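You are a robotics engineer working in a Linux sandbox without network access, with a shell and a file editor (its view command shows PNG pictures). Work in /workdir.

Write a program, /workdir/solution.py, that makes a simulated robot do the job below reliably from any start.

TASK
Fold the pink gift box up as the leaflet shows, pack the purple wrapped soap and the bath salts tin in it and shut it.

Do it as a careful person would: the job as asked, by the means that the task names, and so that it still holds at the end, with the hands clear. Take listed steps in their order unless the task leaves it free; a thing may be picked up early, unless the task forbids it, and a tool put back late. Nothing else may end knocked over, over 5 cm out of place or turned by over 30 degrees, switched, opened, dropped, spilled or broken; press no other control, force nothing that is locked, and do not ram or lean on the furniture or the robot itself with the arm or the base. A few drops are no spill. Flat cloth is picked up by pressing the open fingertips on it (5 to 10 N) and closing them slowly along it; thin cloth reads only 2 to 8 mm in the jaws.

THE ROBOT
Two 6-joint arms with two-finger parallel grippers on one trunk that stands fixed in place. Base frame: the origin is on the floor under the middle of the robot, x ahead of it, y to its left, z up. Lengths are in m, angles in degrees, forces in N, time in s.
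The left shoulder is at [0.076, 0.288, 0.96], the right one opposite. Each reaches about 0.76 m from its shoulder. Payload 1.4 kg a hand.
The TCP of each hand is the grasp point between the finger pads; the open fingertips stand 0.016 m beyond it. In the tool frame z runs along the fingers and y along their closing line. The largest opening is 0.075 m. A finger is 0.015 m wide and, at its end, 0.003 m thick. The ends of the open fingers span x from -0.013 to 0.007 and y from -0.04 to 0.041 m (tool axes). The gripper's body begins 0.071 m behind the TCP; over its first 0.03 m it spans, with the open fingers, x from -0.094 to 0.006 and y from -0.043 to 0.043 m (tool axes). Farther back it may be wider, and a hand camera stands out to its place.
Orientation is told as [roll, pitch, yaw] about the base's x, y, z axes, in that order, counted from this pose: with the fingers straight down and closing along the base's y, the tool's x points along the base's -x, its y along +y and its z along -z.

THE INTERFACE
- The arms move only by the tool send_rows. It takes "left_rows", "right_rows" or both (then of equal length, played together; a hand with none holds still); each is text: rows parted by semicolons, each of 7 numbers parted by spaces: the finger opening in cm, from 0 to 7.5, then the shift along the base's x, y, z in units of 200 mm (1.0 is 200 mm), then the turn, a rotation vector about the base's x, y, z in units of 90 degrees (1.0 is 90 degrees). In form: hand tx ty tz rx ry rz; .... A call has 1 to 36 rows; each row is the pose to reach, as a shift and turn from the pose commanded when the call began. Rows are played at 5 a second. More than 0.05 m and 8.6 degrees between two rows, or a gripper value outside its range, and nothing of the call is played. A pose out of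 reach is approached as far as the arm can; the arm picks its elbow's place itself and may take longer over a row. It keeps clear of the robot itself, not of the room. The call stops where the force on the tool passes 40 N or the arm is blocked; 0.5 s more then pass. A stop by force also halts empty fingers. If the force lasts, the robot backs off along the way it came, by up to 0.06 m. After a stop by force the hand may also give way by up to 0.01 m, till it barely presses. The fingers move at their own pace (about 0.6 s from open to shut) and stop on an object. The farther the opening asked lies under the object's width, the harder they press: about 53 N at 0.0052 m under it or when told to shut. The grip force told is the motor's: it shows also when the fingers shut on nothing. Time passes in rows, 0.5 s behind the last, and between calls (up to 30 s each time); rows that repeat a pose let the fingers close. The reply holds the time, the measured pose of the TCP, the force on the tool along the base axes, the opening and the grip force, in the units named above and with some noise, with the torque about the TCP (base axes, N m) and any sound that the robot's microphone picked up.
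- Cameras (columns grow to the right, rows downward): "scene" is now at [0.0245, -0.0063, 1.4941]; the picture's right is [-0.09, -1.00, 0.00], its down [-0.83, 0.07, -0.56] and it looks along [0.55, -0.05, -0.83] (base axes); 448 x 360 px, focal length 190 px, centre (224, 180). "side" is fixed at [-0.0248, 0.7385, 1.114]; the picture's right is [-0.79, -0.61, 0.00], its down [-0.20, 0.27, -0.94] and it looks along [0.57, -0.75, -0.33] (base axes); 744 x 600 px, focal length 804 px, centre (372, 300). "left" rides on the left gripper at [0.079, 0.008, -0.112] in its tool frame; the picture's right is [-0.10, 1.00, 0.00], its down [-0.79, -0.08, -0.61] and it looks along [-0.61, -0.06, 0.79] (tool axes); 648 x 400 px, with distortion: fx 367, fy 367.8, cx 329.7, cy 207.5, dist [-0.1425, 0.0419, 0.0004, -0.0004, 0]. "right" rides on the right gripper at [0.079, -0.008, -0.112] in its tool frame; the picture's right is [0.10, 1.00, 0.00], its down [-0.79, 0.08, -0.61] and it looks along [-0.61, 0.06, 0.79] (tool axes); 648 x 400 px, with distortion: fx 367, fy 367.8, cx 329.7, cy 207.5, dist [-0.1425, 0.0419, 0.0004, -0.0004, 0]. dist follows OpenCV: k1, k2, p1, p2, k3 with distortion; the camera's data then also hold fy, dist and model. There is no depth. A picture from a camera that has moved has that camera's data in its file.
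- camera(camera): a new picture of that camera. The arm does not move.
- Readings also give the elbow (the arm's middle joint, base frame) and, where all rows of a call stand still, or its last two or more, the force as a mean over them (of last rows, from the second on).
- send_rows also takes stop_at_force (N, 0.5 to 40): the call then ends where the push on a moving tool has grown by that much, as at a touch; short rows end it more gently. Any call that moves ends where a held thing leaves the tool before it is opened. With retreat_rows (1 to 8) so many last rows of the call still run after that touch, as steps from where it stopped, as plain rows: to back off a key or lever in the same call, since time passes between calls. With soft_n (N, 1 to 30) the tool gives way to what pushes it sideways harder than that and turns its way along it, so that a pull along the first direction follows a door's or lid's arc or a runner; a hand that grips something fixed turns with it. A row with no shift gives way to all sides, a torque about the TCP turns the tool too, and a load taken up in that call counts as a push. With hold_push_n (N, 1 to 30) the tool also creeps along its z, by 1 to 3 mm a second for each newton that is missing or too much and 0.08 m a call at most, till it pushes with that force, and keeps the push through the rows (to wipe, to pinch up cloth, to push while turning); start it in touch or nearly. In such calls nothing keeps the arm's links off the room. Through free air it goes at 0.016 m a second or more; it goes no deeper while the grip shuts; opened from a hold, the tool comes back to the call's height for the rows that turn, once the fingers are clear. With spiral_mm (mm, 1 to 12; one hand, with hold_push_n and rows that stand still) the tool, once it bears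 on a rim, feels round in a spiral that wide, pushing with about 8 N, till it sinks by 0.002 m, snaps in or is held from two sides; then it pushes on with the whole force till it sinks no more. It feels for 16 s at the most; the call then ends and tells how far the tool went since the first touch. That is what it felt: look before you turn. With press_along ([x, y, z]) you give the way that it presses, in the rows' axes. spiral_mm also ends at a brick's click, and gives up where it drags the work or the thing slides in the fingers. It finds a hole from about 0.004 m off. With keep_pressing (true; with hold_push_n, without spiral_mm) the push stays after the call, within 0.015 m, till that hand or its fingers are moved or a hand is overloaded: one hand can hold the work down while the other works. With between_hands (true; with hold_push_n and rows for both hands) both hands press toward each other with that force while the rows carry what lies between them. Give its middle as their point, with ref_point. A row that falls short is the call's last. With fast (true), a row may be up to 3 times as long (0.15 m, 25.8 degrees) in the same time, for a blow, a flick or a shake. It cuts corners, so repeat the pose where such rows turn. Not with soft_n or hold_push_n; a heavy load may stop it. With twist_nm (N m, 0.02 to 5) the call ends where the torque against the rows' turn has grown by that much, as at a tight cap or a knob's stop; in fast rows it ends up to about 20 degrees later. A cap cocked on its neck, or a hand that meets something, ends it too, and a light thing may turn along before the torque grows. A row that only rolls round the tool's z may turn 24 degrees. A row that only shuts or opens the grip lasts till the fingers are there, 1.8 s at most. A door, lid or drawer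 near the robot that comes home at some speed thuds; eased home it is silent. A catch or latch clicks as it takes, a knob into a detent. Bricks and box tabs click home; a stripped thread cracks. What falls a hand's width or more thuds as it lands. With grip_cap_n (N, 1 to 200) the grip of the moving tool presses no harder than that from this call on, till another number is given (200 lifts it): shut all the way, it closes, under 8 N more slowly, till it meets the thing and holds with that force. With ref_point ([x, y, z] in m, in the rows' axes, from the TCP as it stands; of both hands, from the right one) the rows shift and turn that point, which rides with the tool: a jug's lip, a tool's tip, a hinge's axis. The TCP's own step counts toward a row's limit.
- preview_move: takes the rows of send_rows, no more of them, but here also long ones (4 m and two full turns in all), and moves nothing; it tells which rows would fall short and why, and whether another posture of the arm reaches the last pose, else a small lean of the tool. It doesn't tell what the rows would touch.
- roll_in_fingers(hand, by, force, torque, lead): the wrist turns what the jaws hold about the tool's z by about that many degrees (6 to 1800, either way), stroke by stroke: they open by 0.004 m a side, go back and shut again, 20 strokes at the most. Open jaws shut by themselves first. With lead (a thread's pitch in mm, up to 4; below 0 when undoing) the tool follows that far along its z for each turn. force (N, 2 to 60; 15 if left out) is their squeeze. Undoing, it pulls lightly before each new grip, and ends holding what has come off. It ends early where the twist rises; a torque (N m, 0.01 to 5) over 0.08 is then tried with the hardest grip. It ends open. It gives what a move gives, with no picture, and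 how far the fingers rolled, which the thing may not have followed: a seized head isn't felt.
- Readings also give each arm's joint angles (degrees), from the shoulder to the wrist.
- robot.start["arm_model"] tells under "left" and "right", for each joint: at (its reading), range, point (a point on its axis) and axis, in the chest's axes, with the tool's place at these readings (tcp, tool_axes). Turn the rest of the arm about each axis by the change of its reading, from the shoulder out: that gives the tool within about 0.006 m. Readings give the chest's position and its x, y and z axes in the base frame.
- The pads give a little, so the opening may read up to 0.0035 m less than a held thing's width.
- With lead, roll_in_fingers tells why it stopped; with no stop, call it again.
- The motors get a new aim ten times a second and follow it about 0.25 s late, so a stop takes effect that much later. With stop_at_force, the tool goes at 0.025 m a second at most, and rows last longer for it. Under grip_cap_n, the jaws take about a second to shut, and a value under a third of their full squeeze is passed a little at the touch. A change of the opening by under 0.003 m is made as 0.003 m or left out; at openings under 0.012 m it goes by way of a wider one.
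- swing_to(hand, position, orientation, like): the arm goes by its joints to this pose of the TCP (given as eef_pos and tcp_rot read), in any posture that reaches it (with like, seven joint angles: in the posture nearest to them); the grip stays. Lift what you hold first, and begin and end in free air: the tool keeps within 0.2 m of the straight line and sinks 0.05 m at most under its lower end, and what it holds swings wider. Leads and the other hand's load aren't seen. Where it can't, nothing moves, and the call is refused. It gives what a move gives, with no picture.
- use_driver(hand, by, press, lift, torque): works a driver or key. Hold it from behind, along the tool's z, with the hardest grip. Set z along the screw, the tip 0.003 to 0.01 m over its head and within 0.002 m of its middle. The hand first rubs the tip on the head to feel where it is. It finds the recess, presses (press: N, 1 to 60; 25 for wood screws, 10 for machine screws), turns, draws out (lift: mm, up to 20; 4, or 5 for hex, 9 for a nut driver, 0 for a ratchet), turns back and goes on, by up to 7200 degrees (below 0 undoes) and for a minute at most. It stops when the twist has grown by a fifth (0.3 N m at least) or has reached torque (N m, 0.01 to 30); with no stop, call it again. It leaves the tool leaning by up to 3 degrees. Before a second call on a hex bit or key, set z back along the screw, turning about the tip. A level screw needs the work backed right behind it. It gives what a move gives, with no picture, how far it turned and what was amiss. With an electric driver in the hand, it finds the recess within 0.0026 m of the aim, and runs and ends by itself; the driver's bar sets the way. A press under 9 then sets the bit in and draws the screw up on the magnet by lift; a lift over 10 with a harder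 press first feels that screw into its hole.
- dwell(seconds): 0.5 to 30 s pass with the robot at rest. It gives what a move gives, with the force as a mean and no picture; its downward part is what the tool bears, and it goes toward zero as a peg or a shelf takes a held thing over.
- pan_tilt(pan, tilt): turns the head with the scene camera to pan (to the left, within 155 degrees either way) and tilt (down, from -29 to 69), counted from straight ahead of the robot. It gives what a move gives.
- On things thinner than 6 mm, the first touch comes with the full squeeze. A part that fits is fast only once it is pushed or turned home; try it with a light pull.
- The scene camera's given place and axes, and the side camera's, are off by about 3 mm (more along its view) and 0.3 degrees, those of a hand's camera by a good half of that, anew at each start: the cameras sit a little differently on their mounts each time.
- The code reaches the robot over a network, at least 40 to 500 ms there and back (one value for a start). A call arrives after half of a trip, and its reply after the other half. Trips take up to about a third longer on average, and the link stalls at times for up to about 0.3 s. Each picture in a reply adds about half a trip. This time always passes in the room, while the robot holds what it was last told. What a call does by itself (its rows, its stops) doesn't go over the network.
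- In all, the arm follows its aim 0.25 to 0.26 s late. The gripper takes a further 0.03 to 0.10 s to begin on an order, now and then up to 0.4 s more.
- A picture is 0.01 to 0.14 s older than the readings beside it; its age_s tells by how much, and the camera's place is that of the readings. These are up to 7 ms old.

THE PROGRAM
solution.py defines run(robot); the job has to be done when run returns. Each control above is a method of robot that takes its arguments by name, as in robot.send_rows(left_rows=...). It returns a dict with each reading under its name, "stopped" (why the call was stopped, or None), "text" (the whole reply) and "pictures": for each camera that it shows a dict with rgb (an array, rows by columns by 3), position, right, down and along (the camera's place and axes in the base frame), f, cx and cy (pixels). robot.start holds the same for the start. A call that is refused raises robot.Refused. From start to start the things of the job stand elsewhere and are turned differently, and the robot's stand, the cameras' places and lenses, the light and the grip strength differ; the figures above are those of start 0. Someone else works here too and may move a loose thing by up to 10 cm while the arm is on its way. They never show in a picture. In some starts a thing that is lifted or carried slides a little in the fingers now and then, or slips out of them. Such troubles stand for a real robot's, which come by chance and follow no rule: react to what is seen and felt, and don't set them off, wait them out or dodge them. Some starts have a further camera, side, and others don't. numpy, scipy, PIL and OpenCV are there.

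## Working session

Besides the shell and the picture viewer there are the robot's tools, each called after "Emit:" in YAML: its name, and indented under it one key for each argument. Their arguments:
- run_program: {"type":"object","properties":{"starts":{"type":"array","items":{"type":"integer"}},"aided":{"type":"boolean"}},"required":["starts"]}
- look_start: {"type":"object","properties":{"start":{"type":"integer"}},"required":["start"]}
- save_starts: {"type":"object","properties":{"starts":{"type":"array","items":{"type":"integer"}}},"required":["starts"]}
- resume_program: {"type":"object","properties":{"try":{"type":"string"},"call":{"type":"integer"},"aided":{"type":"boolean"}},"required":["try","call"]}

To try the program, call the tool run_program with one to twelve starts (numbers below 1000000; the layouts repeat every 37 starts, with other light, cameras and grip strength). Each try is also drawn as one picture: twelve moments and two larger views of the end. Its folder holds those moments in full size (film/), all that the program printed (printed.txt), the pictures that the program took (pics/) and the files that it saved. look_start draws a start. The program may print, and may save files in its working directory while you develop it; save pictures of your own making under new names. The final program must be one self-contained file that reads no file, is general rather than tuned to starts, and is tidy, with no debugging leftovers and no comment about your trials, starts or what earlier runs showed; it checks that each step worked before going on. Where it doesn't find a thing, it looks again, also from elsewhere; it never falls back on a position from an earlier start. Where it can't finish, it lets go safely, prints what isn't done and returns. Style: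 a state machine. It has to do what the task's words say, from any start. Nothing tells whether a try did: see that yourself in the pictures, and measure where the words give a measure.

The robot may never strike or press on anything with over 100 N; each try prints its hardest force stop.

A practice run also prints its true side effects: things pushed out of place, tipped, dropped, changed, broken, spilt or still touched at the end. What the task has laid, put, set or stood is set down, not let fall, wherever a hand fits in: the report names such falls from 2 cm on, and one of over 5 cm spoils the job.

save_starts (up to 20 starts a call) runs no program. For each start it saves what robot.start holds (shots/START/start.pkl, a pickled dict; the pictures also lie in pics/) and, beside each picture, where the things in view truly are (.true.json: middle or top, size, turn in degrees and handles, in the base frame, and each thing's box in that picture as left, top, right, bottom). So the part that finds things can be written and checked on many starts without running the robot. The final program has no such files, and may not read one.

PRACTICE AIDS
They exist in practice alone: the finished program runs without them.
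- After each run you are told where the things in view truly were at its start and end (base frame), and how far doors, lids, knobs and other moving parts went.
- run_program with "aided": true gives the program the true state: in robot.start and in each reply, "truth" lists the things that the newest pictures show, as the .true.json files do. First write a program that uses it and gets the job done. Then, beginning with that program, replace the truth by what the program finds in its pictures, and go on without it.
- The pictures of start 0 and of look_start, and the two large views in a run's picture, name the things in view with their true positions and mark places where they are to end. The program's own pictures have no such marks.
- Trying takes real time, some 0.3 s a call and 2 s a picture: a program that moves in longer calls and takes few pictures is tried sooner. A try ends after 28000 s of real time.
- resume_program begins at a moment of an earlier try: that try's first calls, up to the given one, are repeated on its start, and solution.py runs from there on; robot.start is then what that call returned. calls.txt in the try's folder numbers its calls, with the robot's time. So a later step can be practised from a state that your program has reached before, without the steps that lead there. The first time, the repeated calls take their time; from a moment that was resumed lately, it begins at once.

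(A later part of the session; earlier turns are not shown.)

View /workdir/runs/003_start0/film.png

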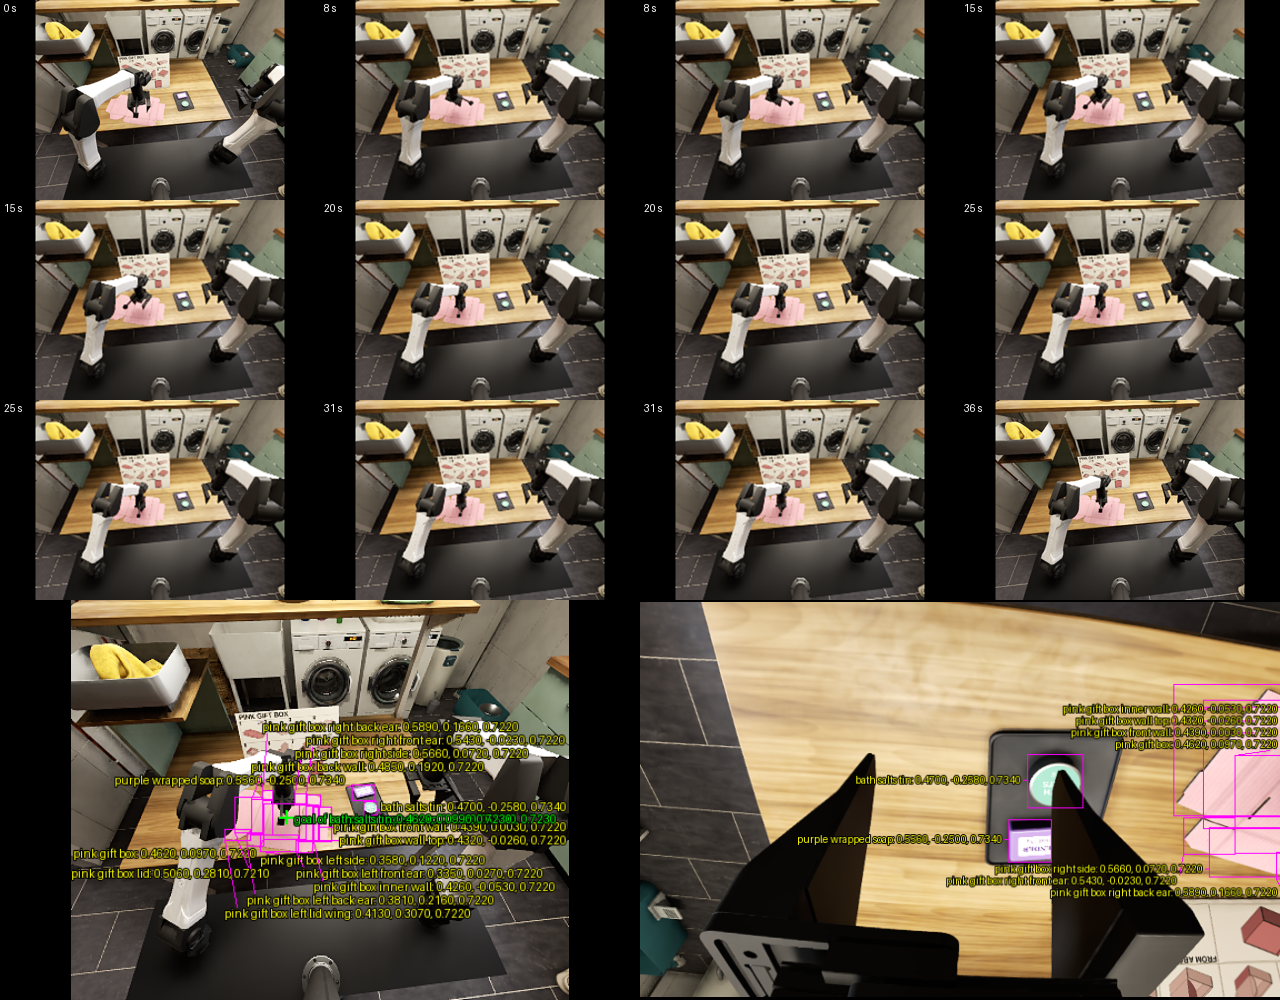

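```bash
cd /workdir; python3 -c "
import cv2, numpy as np
d='runs/003_start0/pics/'
ims=[]
for n in ['005','008','010','013','026','030']:
    im=cv2.imread(d+n+'_side.png').astype(float)/255
    im=(im**0.5*255).astype(np.uint8)
    y0=60 if n=='005' else (150 if n in('008','010','013') else 200)
    ims.append(cv2.resize(im[y0:y0+220,270:510],None,fx=2.6,fy=2.6,interpolation=cv2.INTER_CUBIC))
cv2.imwrite('view/a.png',np.vstack([np.hstack(ims[:3]),np.hstack(ims[3:])]))
cv2.imwrite('view/b.png',np.hstack([((cv2.imread(d+n+'_left.png')/255)**0.6*255).astype(np.uint8) for n in ['002','004','027']]))
"
```

```text
(no output)
```

View /workdir/view/a.png

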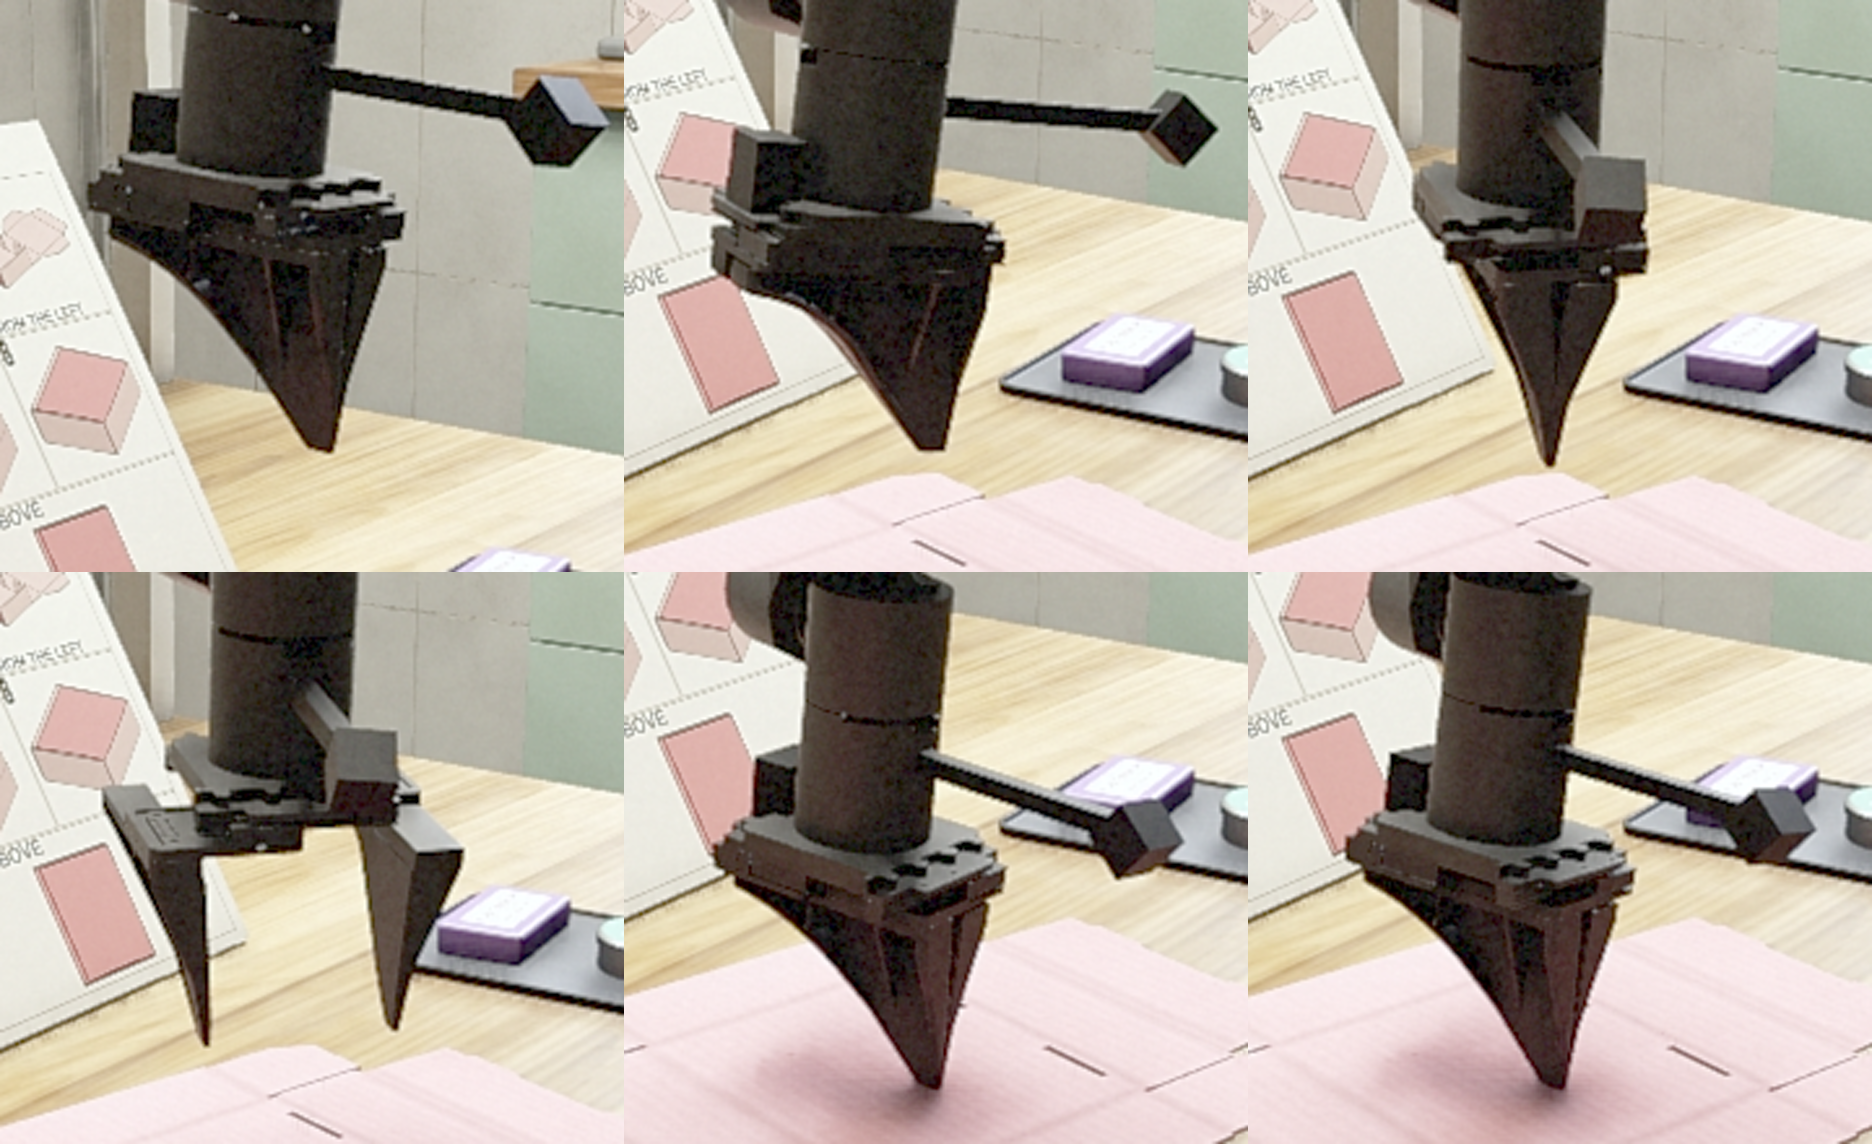

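View /workdir/view/b.png

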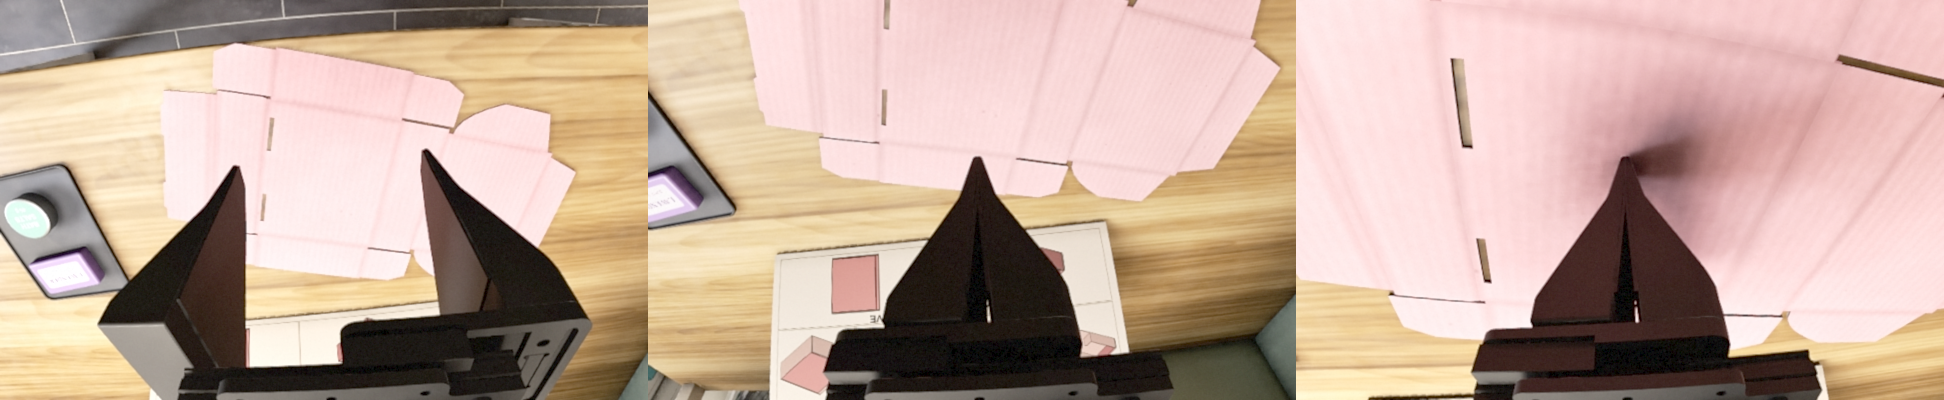

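```bash
cd /workdir; cat > dev/rect.py <<'EOF'
import json,glob,pickle,numpy as np,cv2,sys
def truth(s):
    T={}
    for f in glob.glob(f'shots/{s}/pics/*.true.json'):
        for t in json.load(open(f))['things']: T[t['name']]=t
    return T
def boxpose(T):
    b=T['pink gift box']; c=np.array(b['centre']); a=np.radians(b['yaw'])
    if 'pink gift box lid' in T:
        d=np.array(T['pink gift box lid']['centre'])-c; a=np.arctan2(d[1],d[0])-np.pi/2
    return c,a
def proj(cam,P):
    d=P-np.array(cam['position']); z=d@cam['along']; x=d@cam['right']/z; y=d@cam['down']/z
    if 'dist' in cam:
        k1,k2,p1,p2,k3=cam['dist']; r2=x*x+y*y; f=1+k1*r2+k2*r2*r2+k3*r2**3
        x,y=x*f+2*p1*x*y+p2*(r2+2*x*x),y*f+p1*(r2+2*y*y)+2*p2*x*y
    return np.stack([cam['f']*x+cam['cx'],cam.get('fy',cam['f'])*y+cam['cy']],-1)
def rect(cam,c,a,sc=3):
    Y,X=np.meshgrid(np.arange(-200*sc,320*sc)/sc/1000,np.arange(-150*sc,150*sc)/sc/1000)
    P=np.stack([c[0]+X*np.cos(a)-Y*np.sin(a),c[1]+X*np.sin(a)+Y*np.cos(a),X*0+0.723],-1)
    uv=proj(cam,P).astype(np.float32)
    return cv2.remap(cam['rgb'],uv[...,0]-0.5,uv[...,1]-0.5,cv2.INTER_CUBIC)
if __name__=='__main__':
    out=[]
    for s,cn in [(10,'side'),(1,'left')]:
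        d=pickle.load(open(f'shots/{s}/start.pkl','rb')); c,a=boxpose(truth(s))
        im=rect(d['pictures'][cn],c,a)[...,::-1].copy()
        for y in range(-200,320,20):
            cv2.line(im,((y+200)*3,0),((y+200)*3,12),(0,0,0)); cv2.putText(im,str(y),((y+200)*3-10,26),0,0.4,(0,0,0))
        for x in range(-140,150,20):
            cv2.line(im,(0,(x+150)*3),(12,(x+150)*3),(0,0,0)); cv2.putText(im,str(x),(14,(x+150)*3+4),0,0.4,(0,0,0))
        out.append(im)
    cv2.imwrite('view/a.png',out[0]); cv2.imwrite('view/b.png',out[1])
    for s in range(0,37,4):
        d=pickle.load(open(f'shots/{s}/start.pkl','rb'))
        print(s,[(k,p['rgb'].shape[:2],round(p['f']),p['cx'],p['cy'],p.get('dist')) for k,p in d['pictures'].items()], d['pictures']['scene']['position'], d['head pan, tilt'])
EOF
python3 dev/rect.py
```

```text
0 [('scene', (360, 448), 190, 224.0, 180.0, None), ('right', (400, 648), 367, 329.7, 207.5, array([-0.1425,  0.0419,  0.0004, -0.0004,  0.    ])), ('left', (400, 648), 367, 329.7, 207.5, array([-0.1425,  0.0419,  0.0004, -0.0004,  0.    ])), ('side', (600, 744), 804, 372.0, 300.0, None)] [ 0.0245 -0.0063  1.4941] [-5.1, 56.2]
4 [('scene', (360, 448), 186, 224.0, 180.0, None), ('right', (400, 648), 367, 329.7, 207.5, array([-0.1425,  0.0419,  0.0004, -0.0004,  0.    ])), ('left', (400, 648), 367, 329.7, 207.5, array([-0.1425,  0.0419,  0.0004, -0.0004,  0.    ])), ('side', (600, 744), 816, 372.0, 300.0, None)] [ 0.0218 -0.0121  1.4919] [-10.1, 58.0]
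8 [('scene', (360, 448), 205, 224.0, 180.0, None), ('right', (400, 648), 367, 329.7, 207.5, array([-0.1425,  0.0419,  0.0004, -0.0004,  0.    ])), ('left', (400, 648), 367, 329.7, 207.5, array([-0.1425,  0.0419,  0.0004, -0.0004,  0.    ])), ('side', (600, 744), 763, 372.0, 300.0, None)] [0.0141 0.0129 1.4847] [12.2, 64.4]
12 [('scene', (360, 448), 184, 224.0, 180.0, None), ('right', (400, 648), 367, 329.7, 207.5, array([-0.1425,  0.0419,  0.0004, -0.0004,  0.    ])), ('left', (400, 648), 367, 329.7, 207.5, array([-0.1425,  0.0419,  0.0004, -0.0004,  0.    ])), ('side', (600, 744), 824, 372.0, 300.0, None)] [ 0.0159 -0.0093  1.4857] [-8.6, 63.4]
16 [('scene', (360, 448), 203, 224.0, 180.0, None), ('right', (400, 648), 367, 329.7, 207.5, array([-0.1425,  0.0419,  0.0004, -0.0004,  0.    ])), ('left', (400, 648), 367, 329.7, 207.5, array([-0.1425,  0.0419,  0.0004, -0.0004,  0.    ])), ('side', (600, 744), 824, 372.0, 300.0, None)] [0.0226 0.0042 1.4918] [3.5, 58.2]
20 [('scene', (360, 448), 181, 224.0, 180.0, None), ('right', (400, 648), 367, 329.7, 207.5, array([-0.1425,  0.0419,  0.0004, -0.0004,  0.    ])), ('left', (400, 648), 367, 329.7, 207.5, array([-0.1425,  0.0419,  0.0004, -0.0004,  0.    ])), ('side', (600, 744), 651, 372.0, 300.0, None)] [ 0.0175 -0.0126  1.4876] [-11.2, 61.7]
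24 [('scene', (360, 448), 167, 224.0, 180.0, None), ('right', (400, 648), 367, 329.7, 207.5, array([-0.1425,  0.0419,  0.0004, -0.0004,  0.    ])), ('left', (400, 648), 367, 329.7, 207.5, array([-0.1425,  0.0419,  0.0004, -0.0004,  0.    ])), ('side', (600, 744), 789, 372.0, 300.0, None)] [0.0182 0.0055 1.4873] [4.9, 61.9]
28 [('scene', (360, 448), 202, 224.0, 180.0, None), ('right', (400, 648), 367, 329.7, 207.5, array([-0.1425,  0.0419,  0.0004, -0.0004,  0.    ])), ('left', (400, 648), 367, 329.7, 207.5, array([-0.1425,  0.0419,  0.0004, -0.0004,  0.    ])), ('side', (600, 744), 824, 372.0, 300.0, None)] [ 0.0281 -0.0224  1.5028] [-16.9, 49.5]
32 [('scene', (360, 448), 170, 224.0, 180.0, None), ('right', (400, 648), 367, 329.7, 207.5, array([-0.1425,  0.0419,  0.0004, -0.0004,  0.    ])), ('left', (400, 648), 367, 329.7, 207.5, array([-0.1425,  0.0419,  0.0004, -0.0004,  0.    ])), ('side', (600, 744), 824, 372.0, 300.0, None)] [0.0145 0.0151 1.4855] [14.1, 63.6]
36 [('scene', (360, 448), 230, 224.0, 180.0, None), ('right', (400, 648), 367, 329.7, 207.5, array([-0.1425,  0.0419,  0.0004, -0.0004,  0.    ])), ('left', (400, 648), 367, 329.7, 207.5, array([-0.1425,  0.0419,  0.0004, -0.0004,  0.    ])), ('side', (600, 744), 824, 372.0, 300.0, None)] [1.6300e-02 1.0000e-04 1.4854e+00] [0.1, 63.7]
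```

View /workdir/view/a.png

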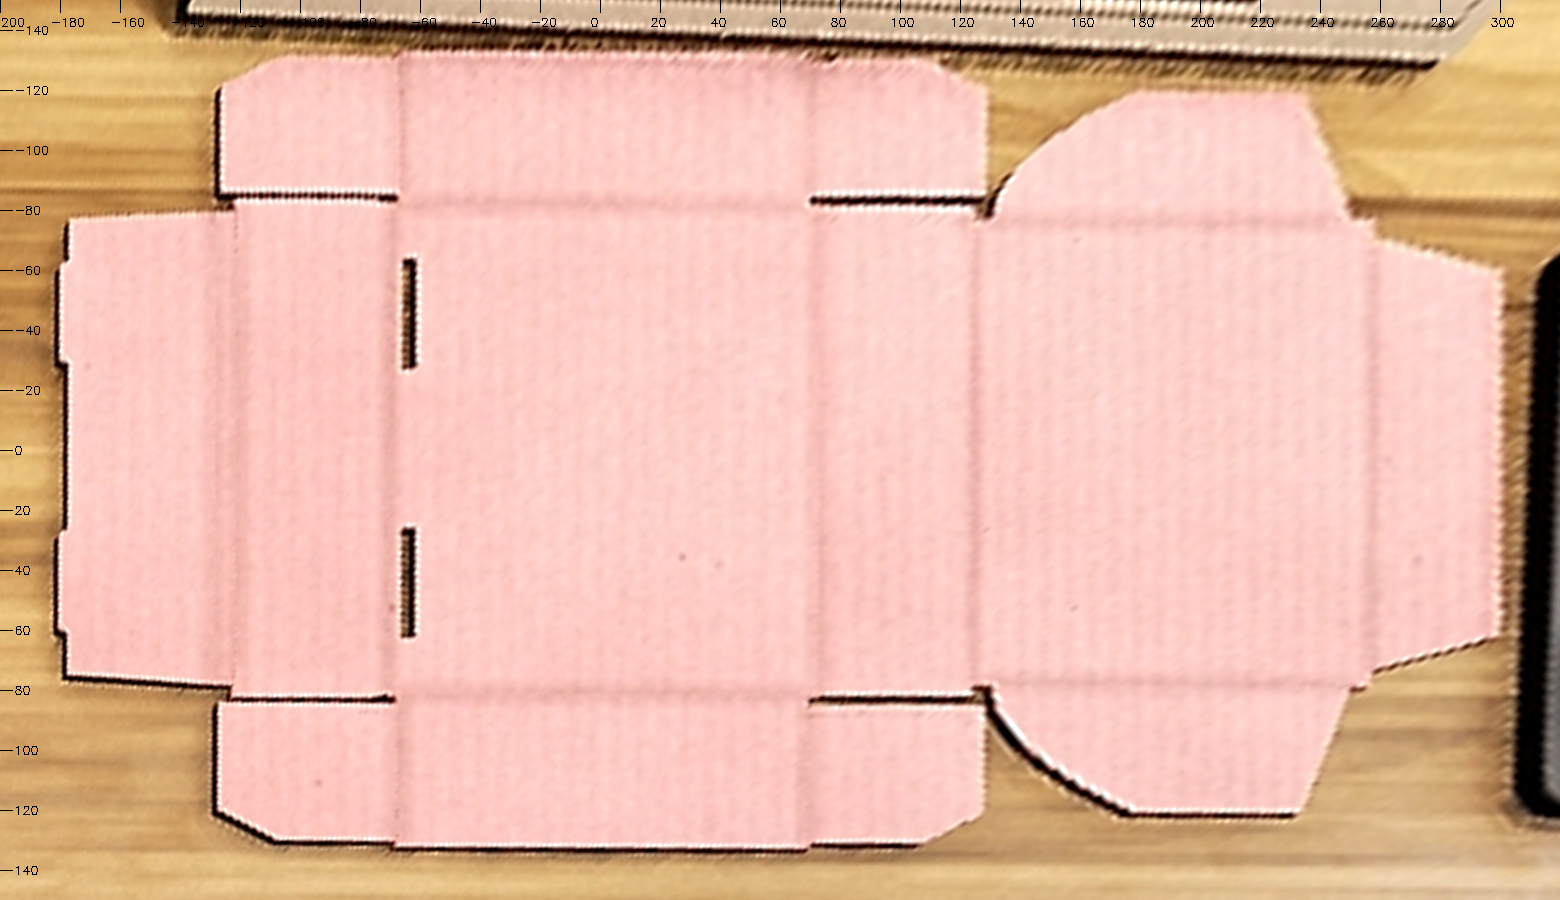

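View /workdir/view/b.png

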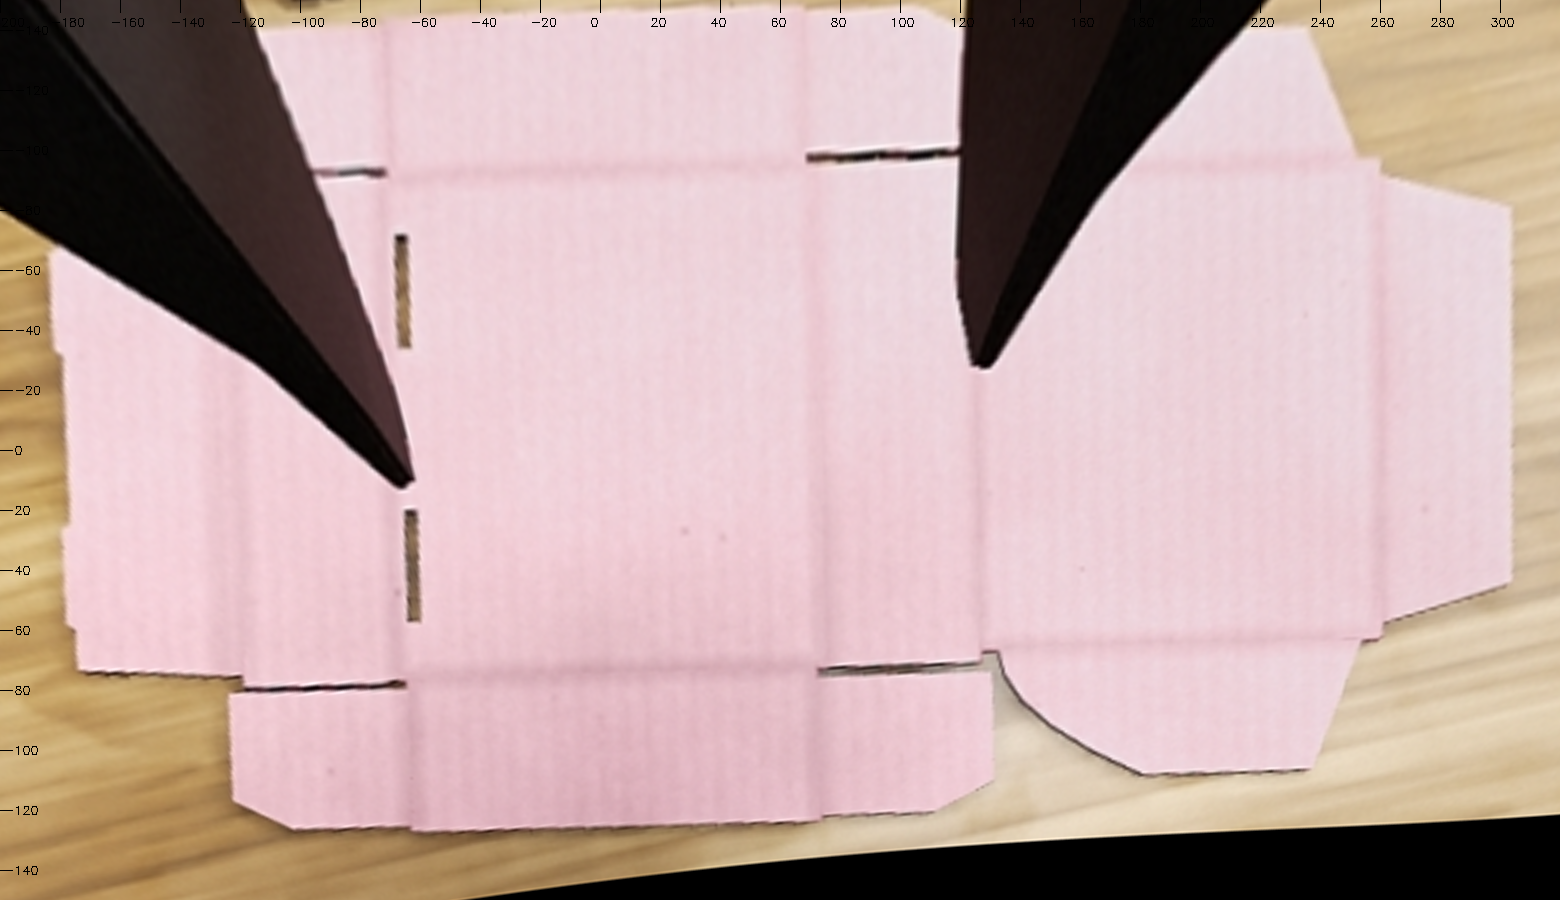

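```bash
cd /workdir; python3 -c "
import cv2, numpy as np
ims=[]
for s in range(12,37):
    ims.append(cv2.resize(cv2.imread(f'shots/{s}/pics/000_left.png'),(389,240),interpolation=cv2.INTER_AREA))
cv2.imwrite('view/a.png',np.vstack([np.hstack(ims[i*5:i*5+5]) for i in range(5)]))
ims=[]
for s in range(12,37):
    ims.append(cv2.imread(f'shots/{s}/pics/000_scene.png')[60:290,30:410])
cv2.imwrite('view/b.png',np.vstack([np.hstack(ims[i*5:i*5+5]) for i in range(5)]))
"
```

```text
(no output)
```

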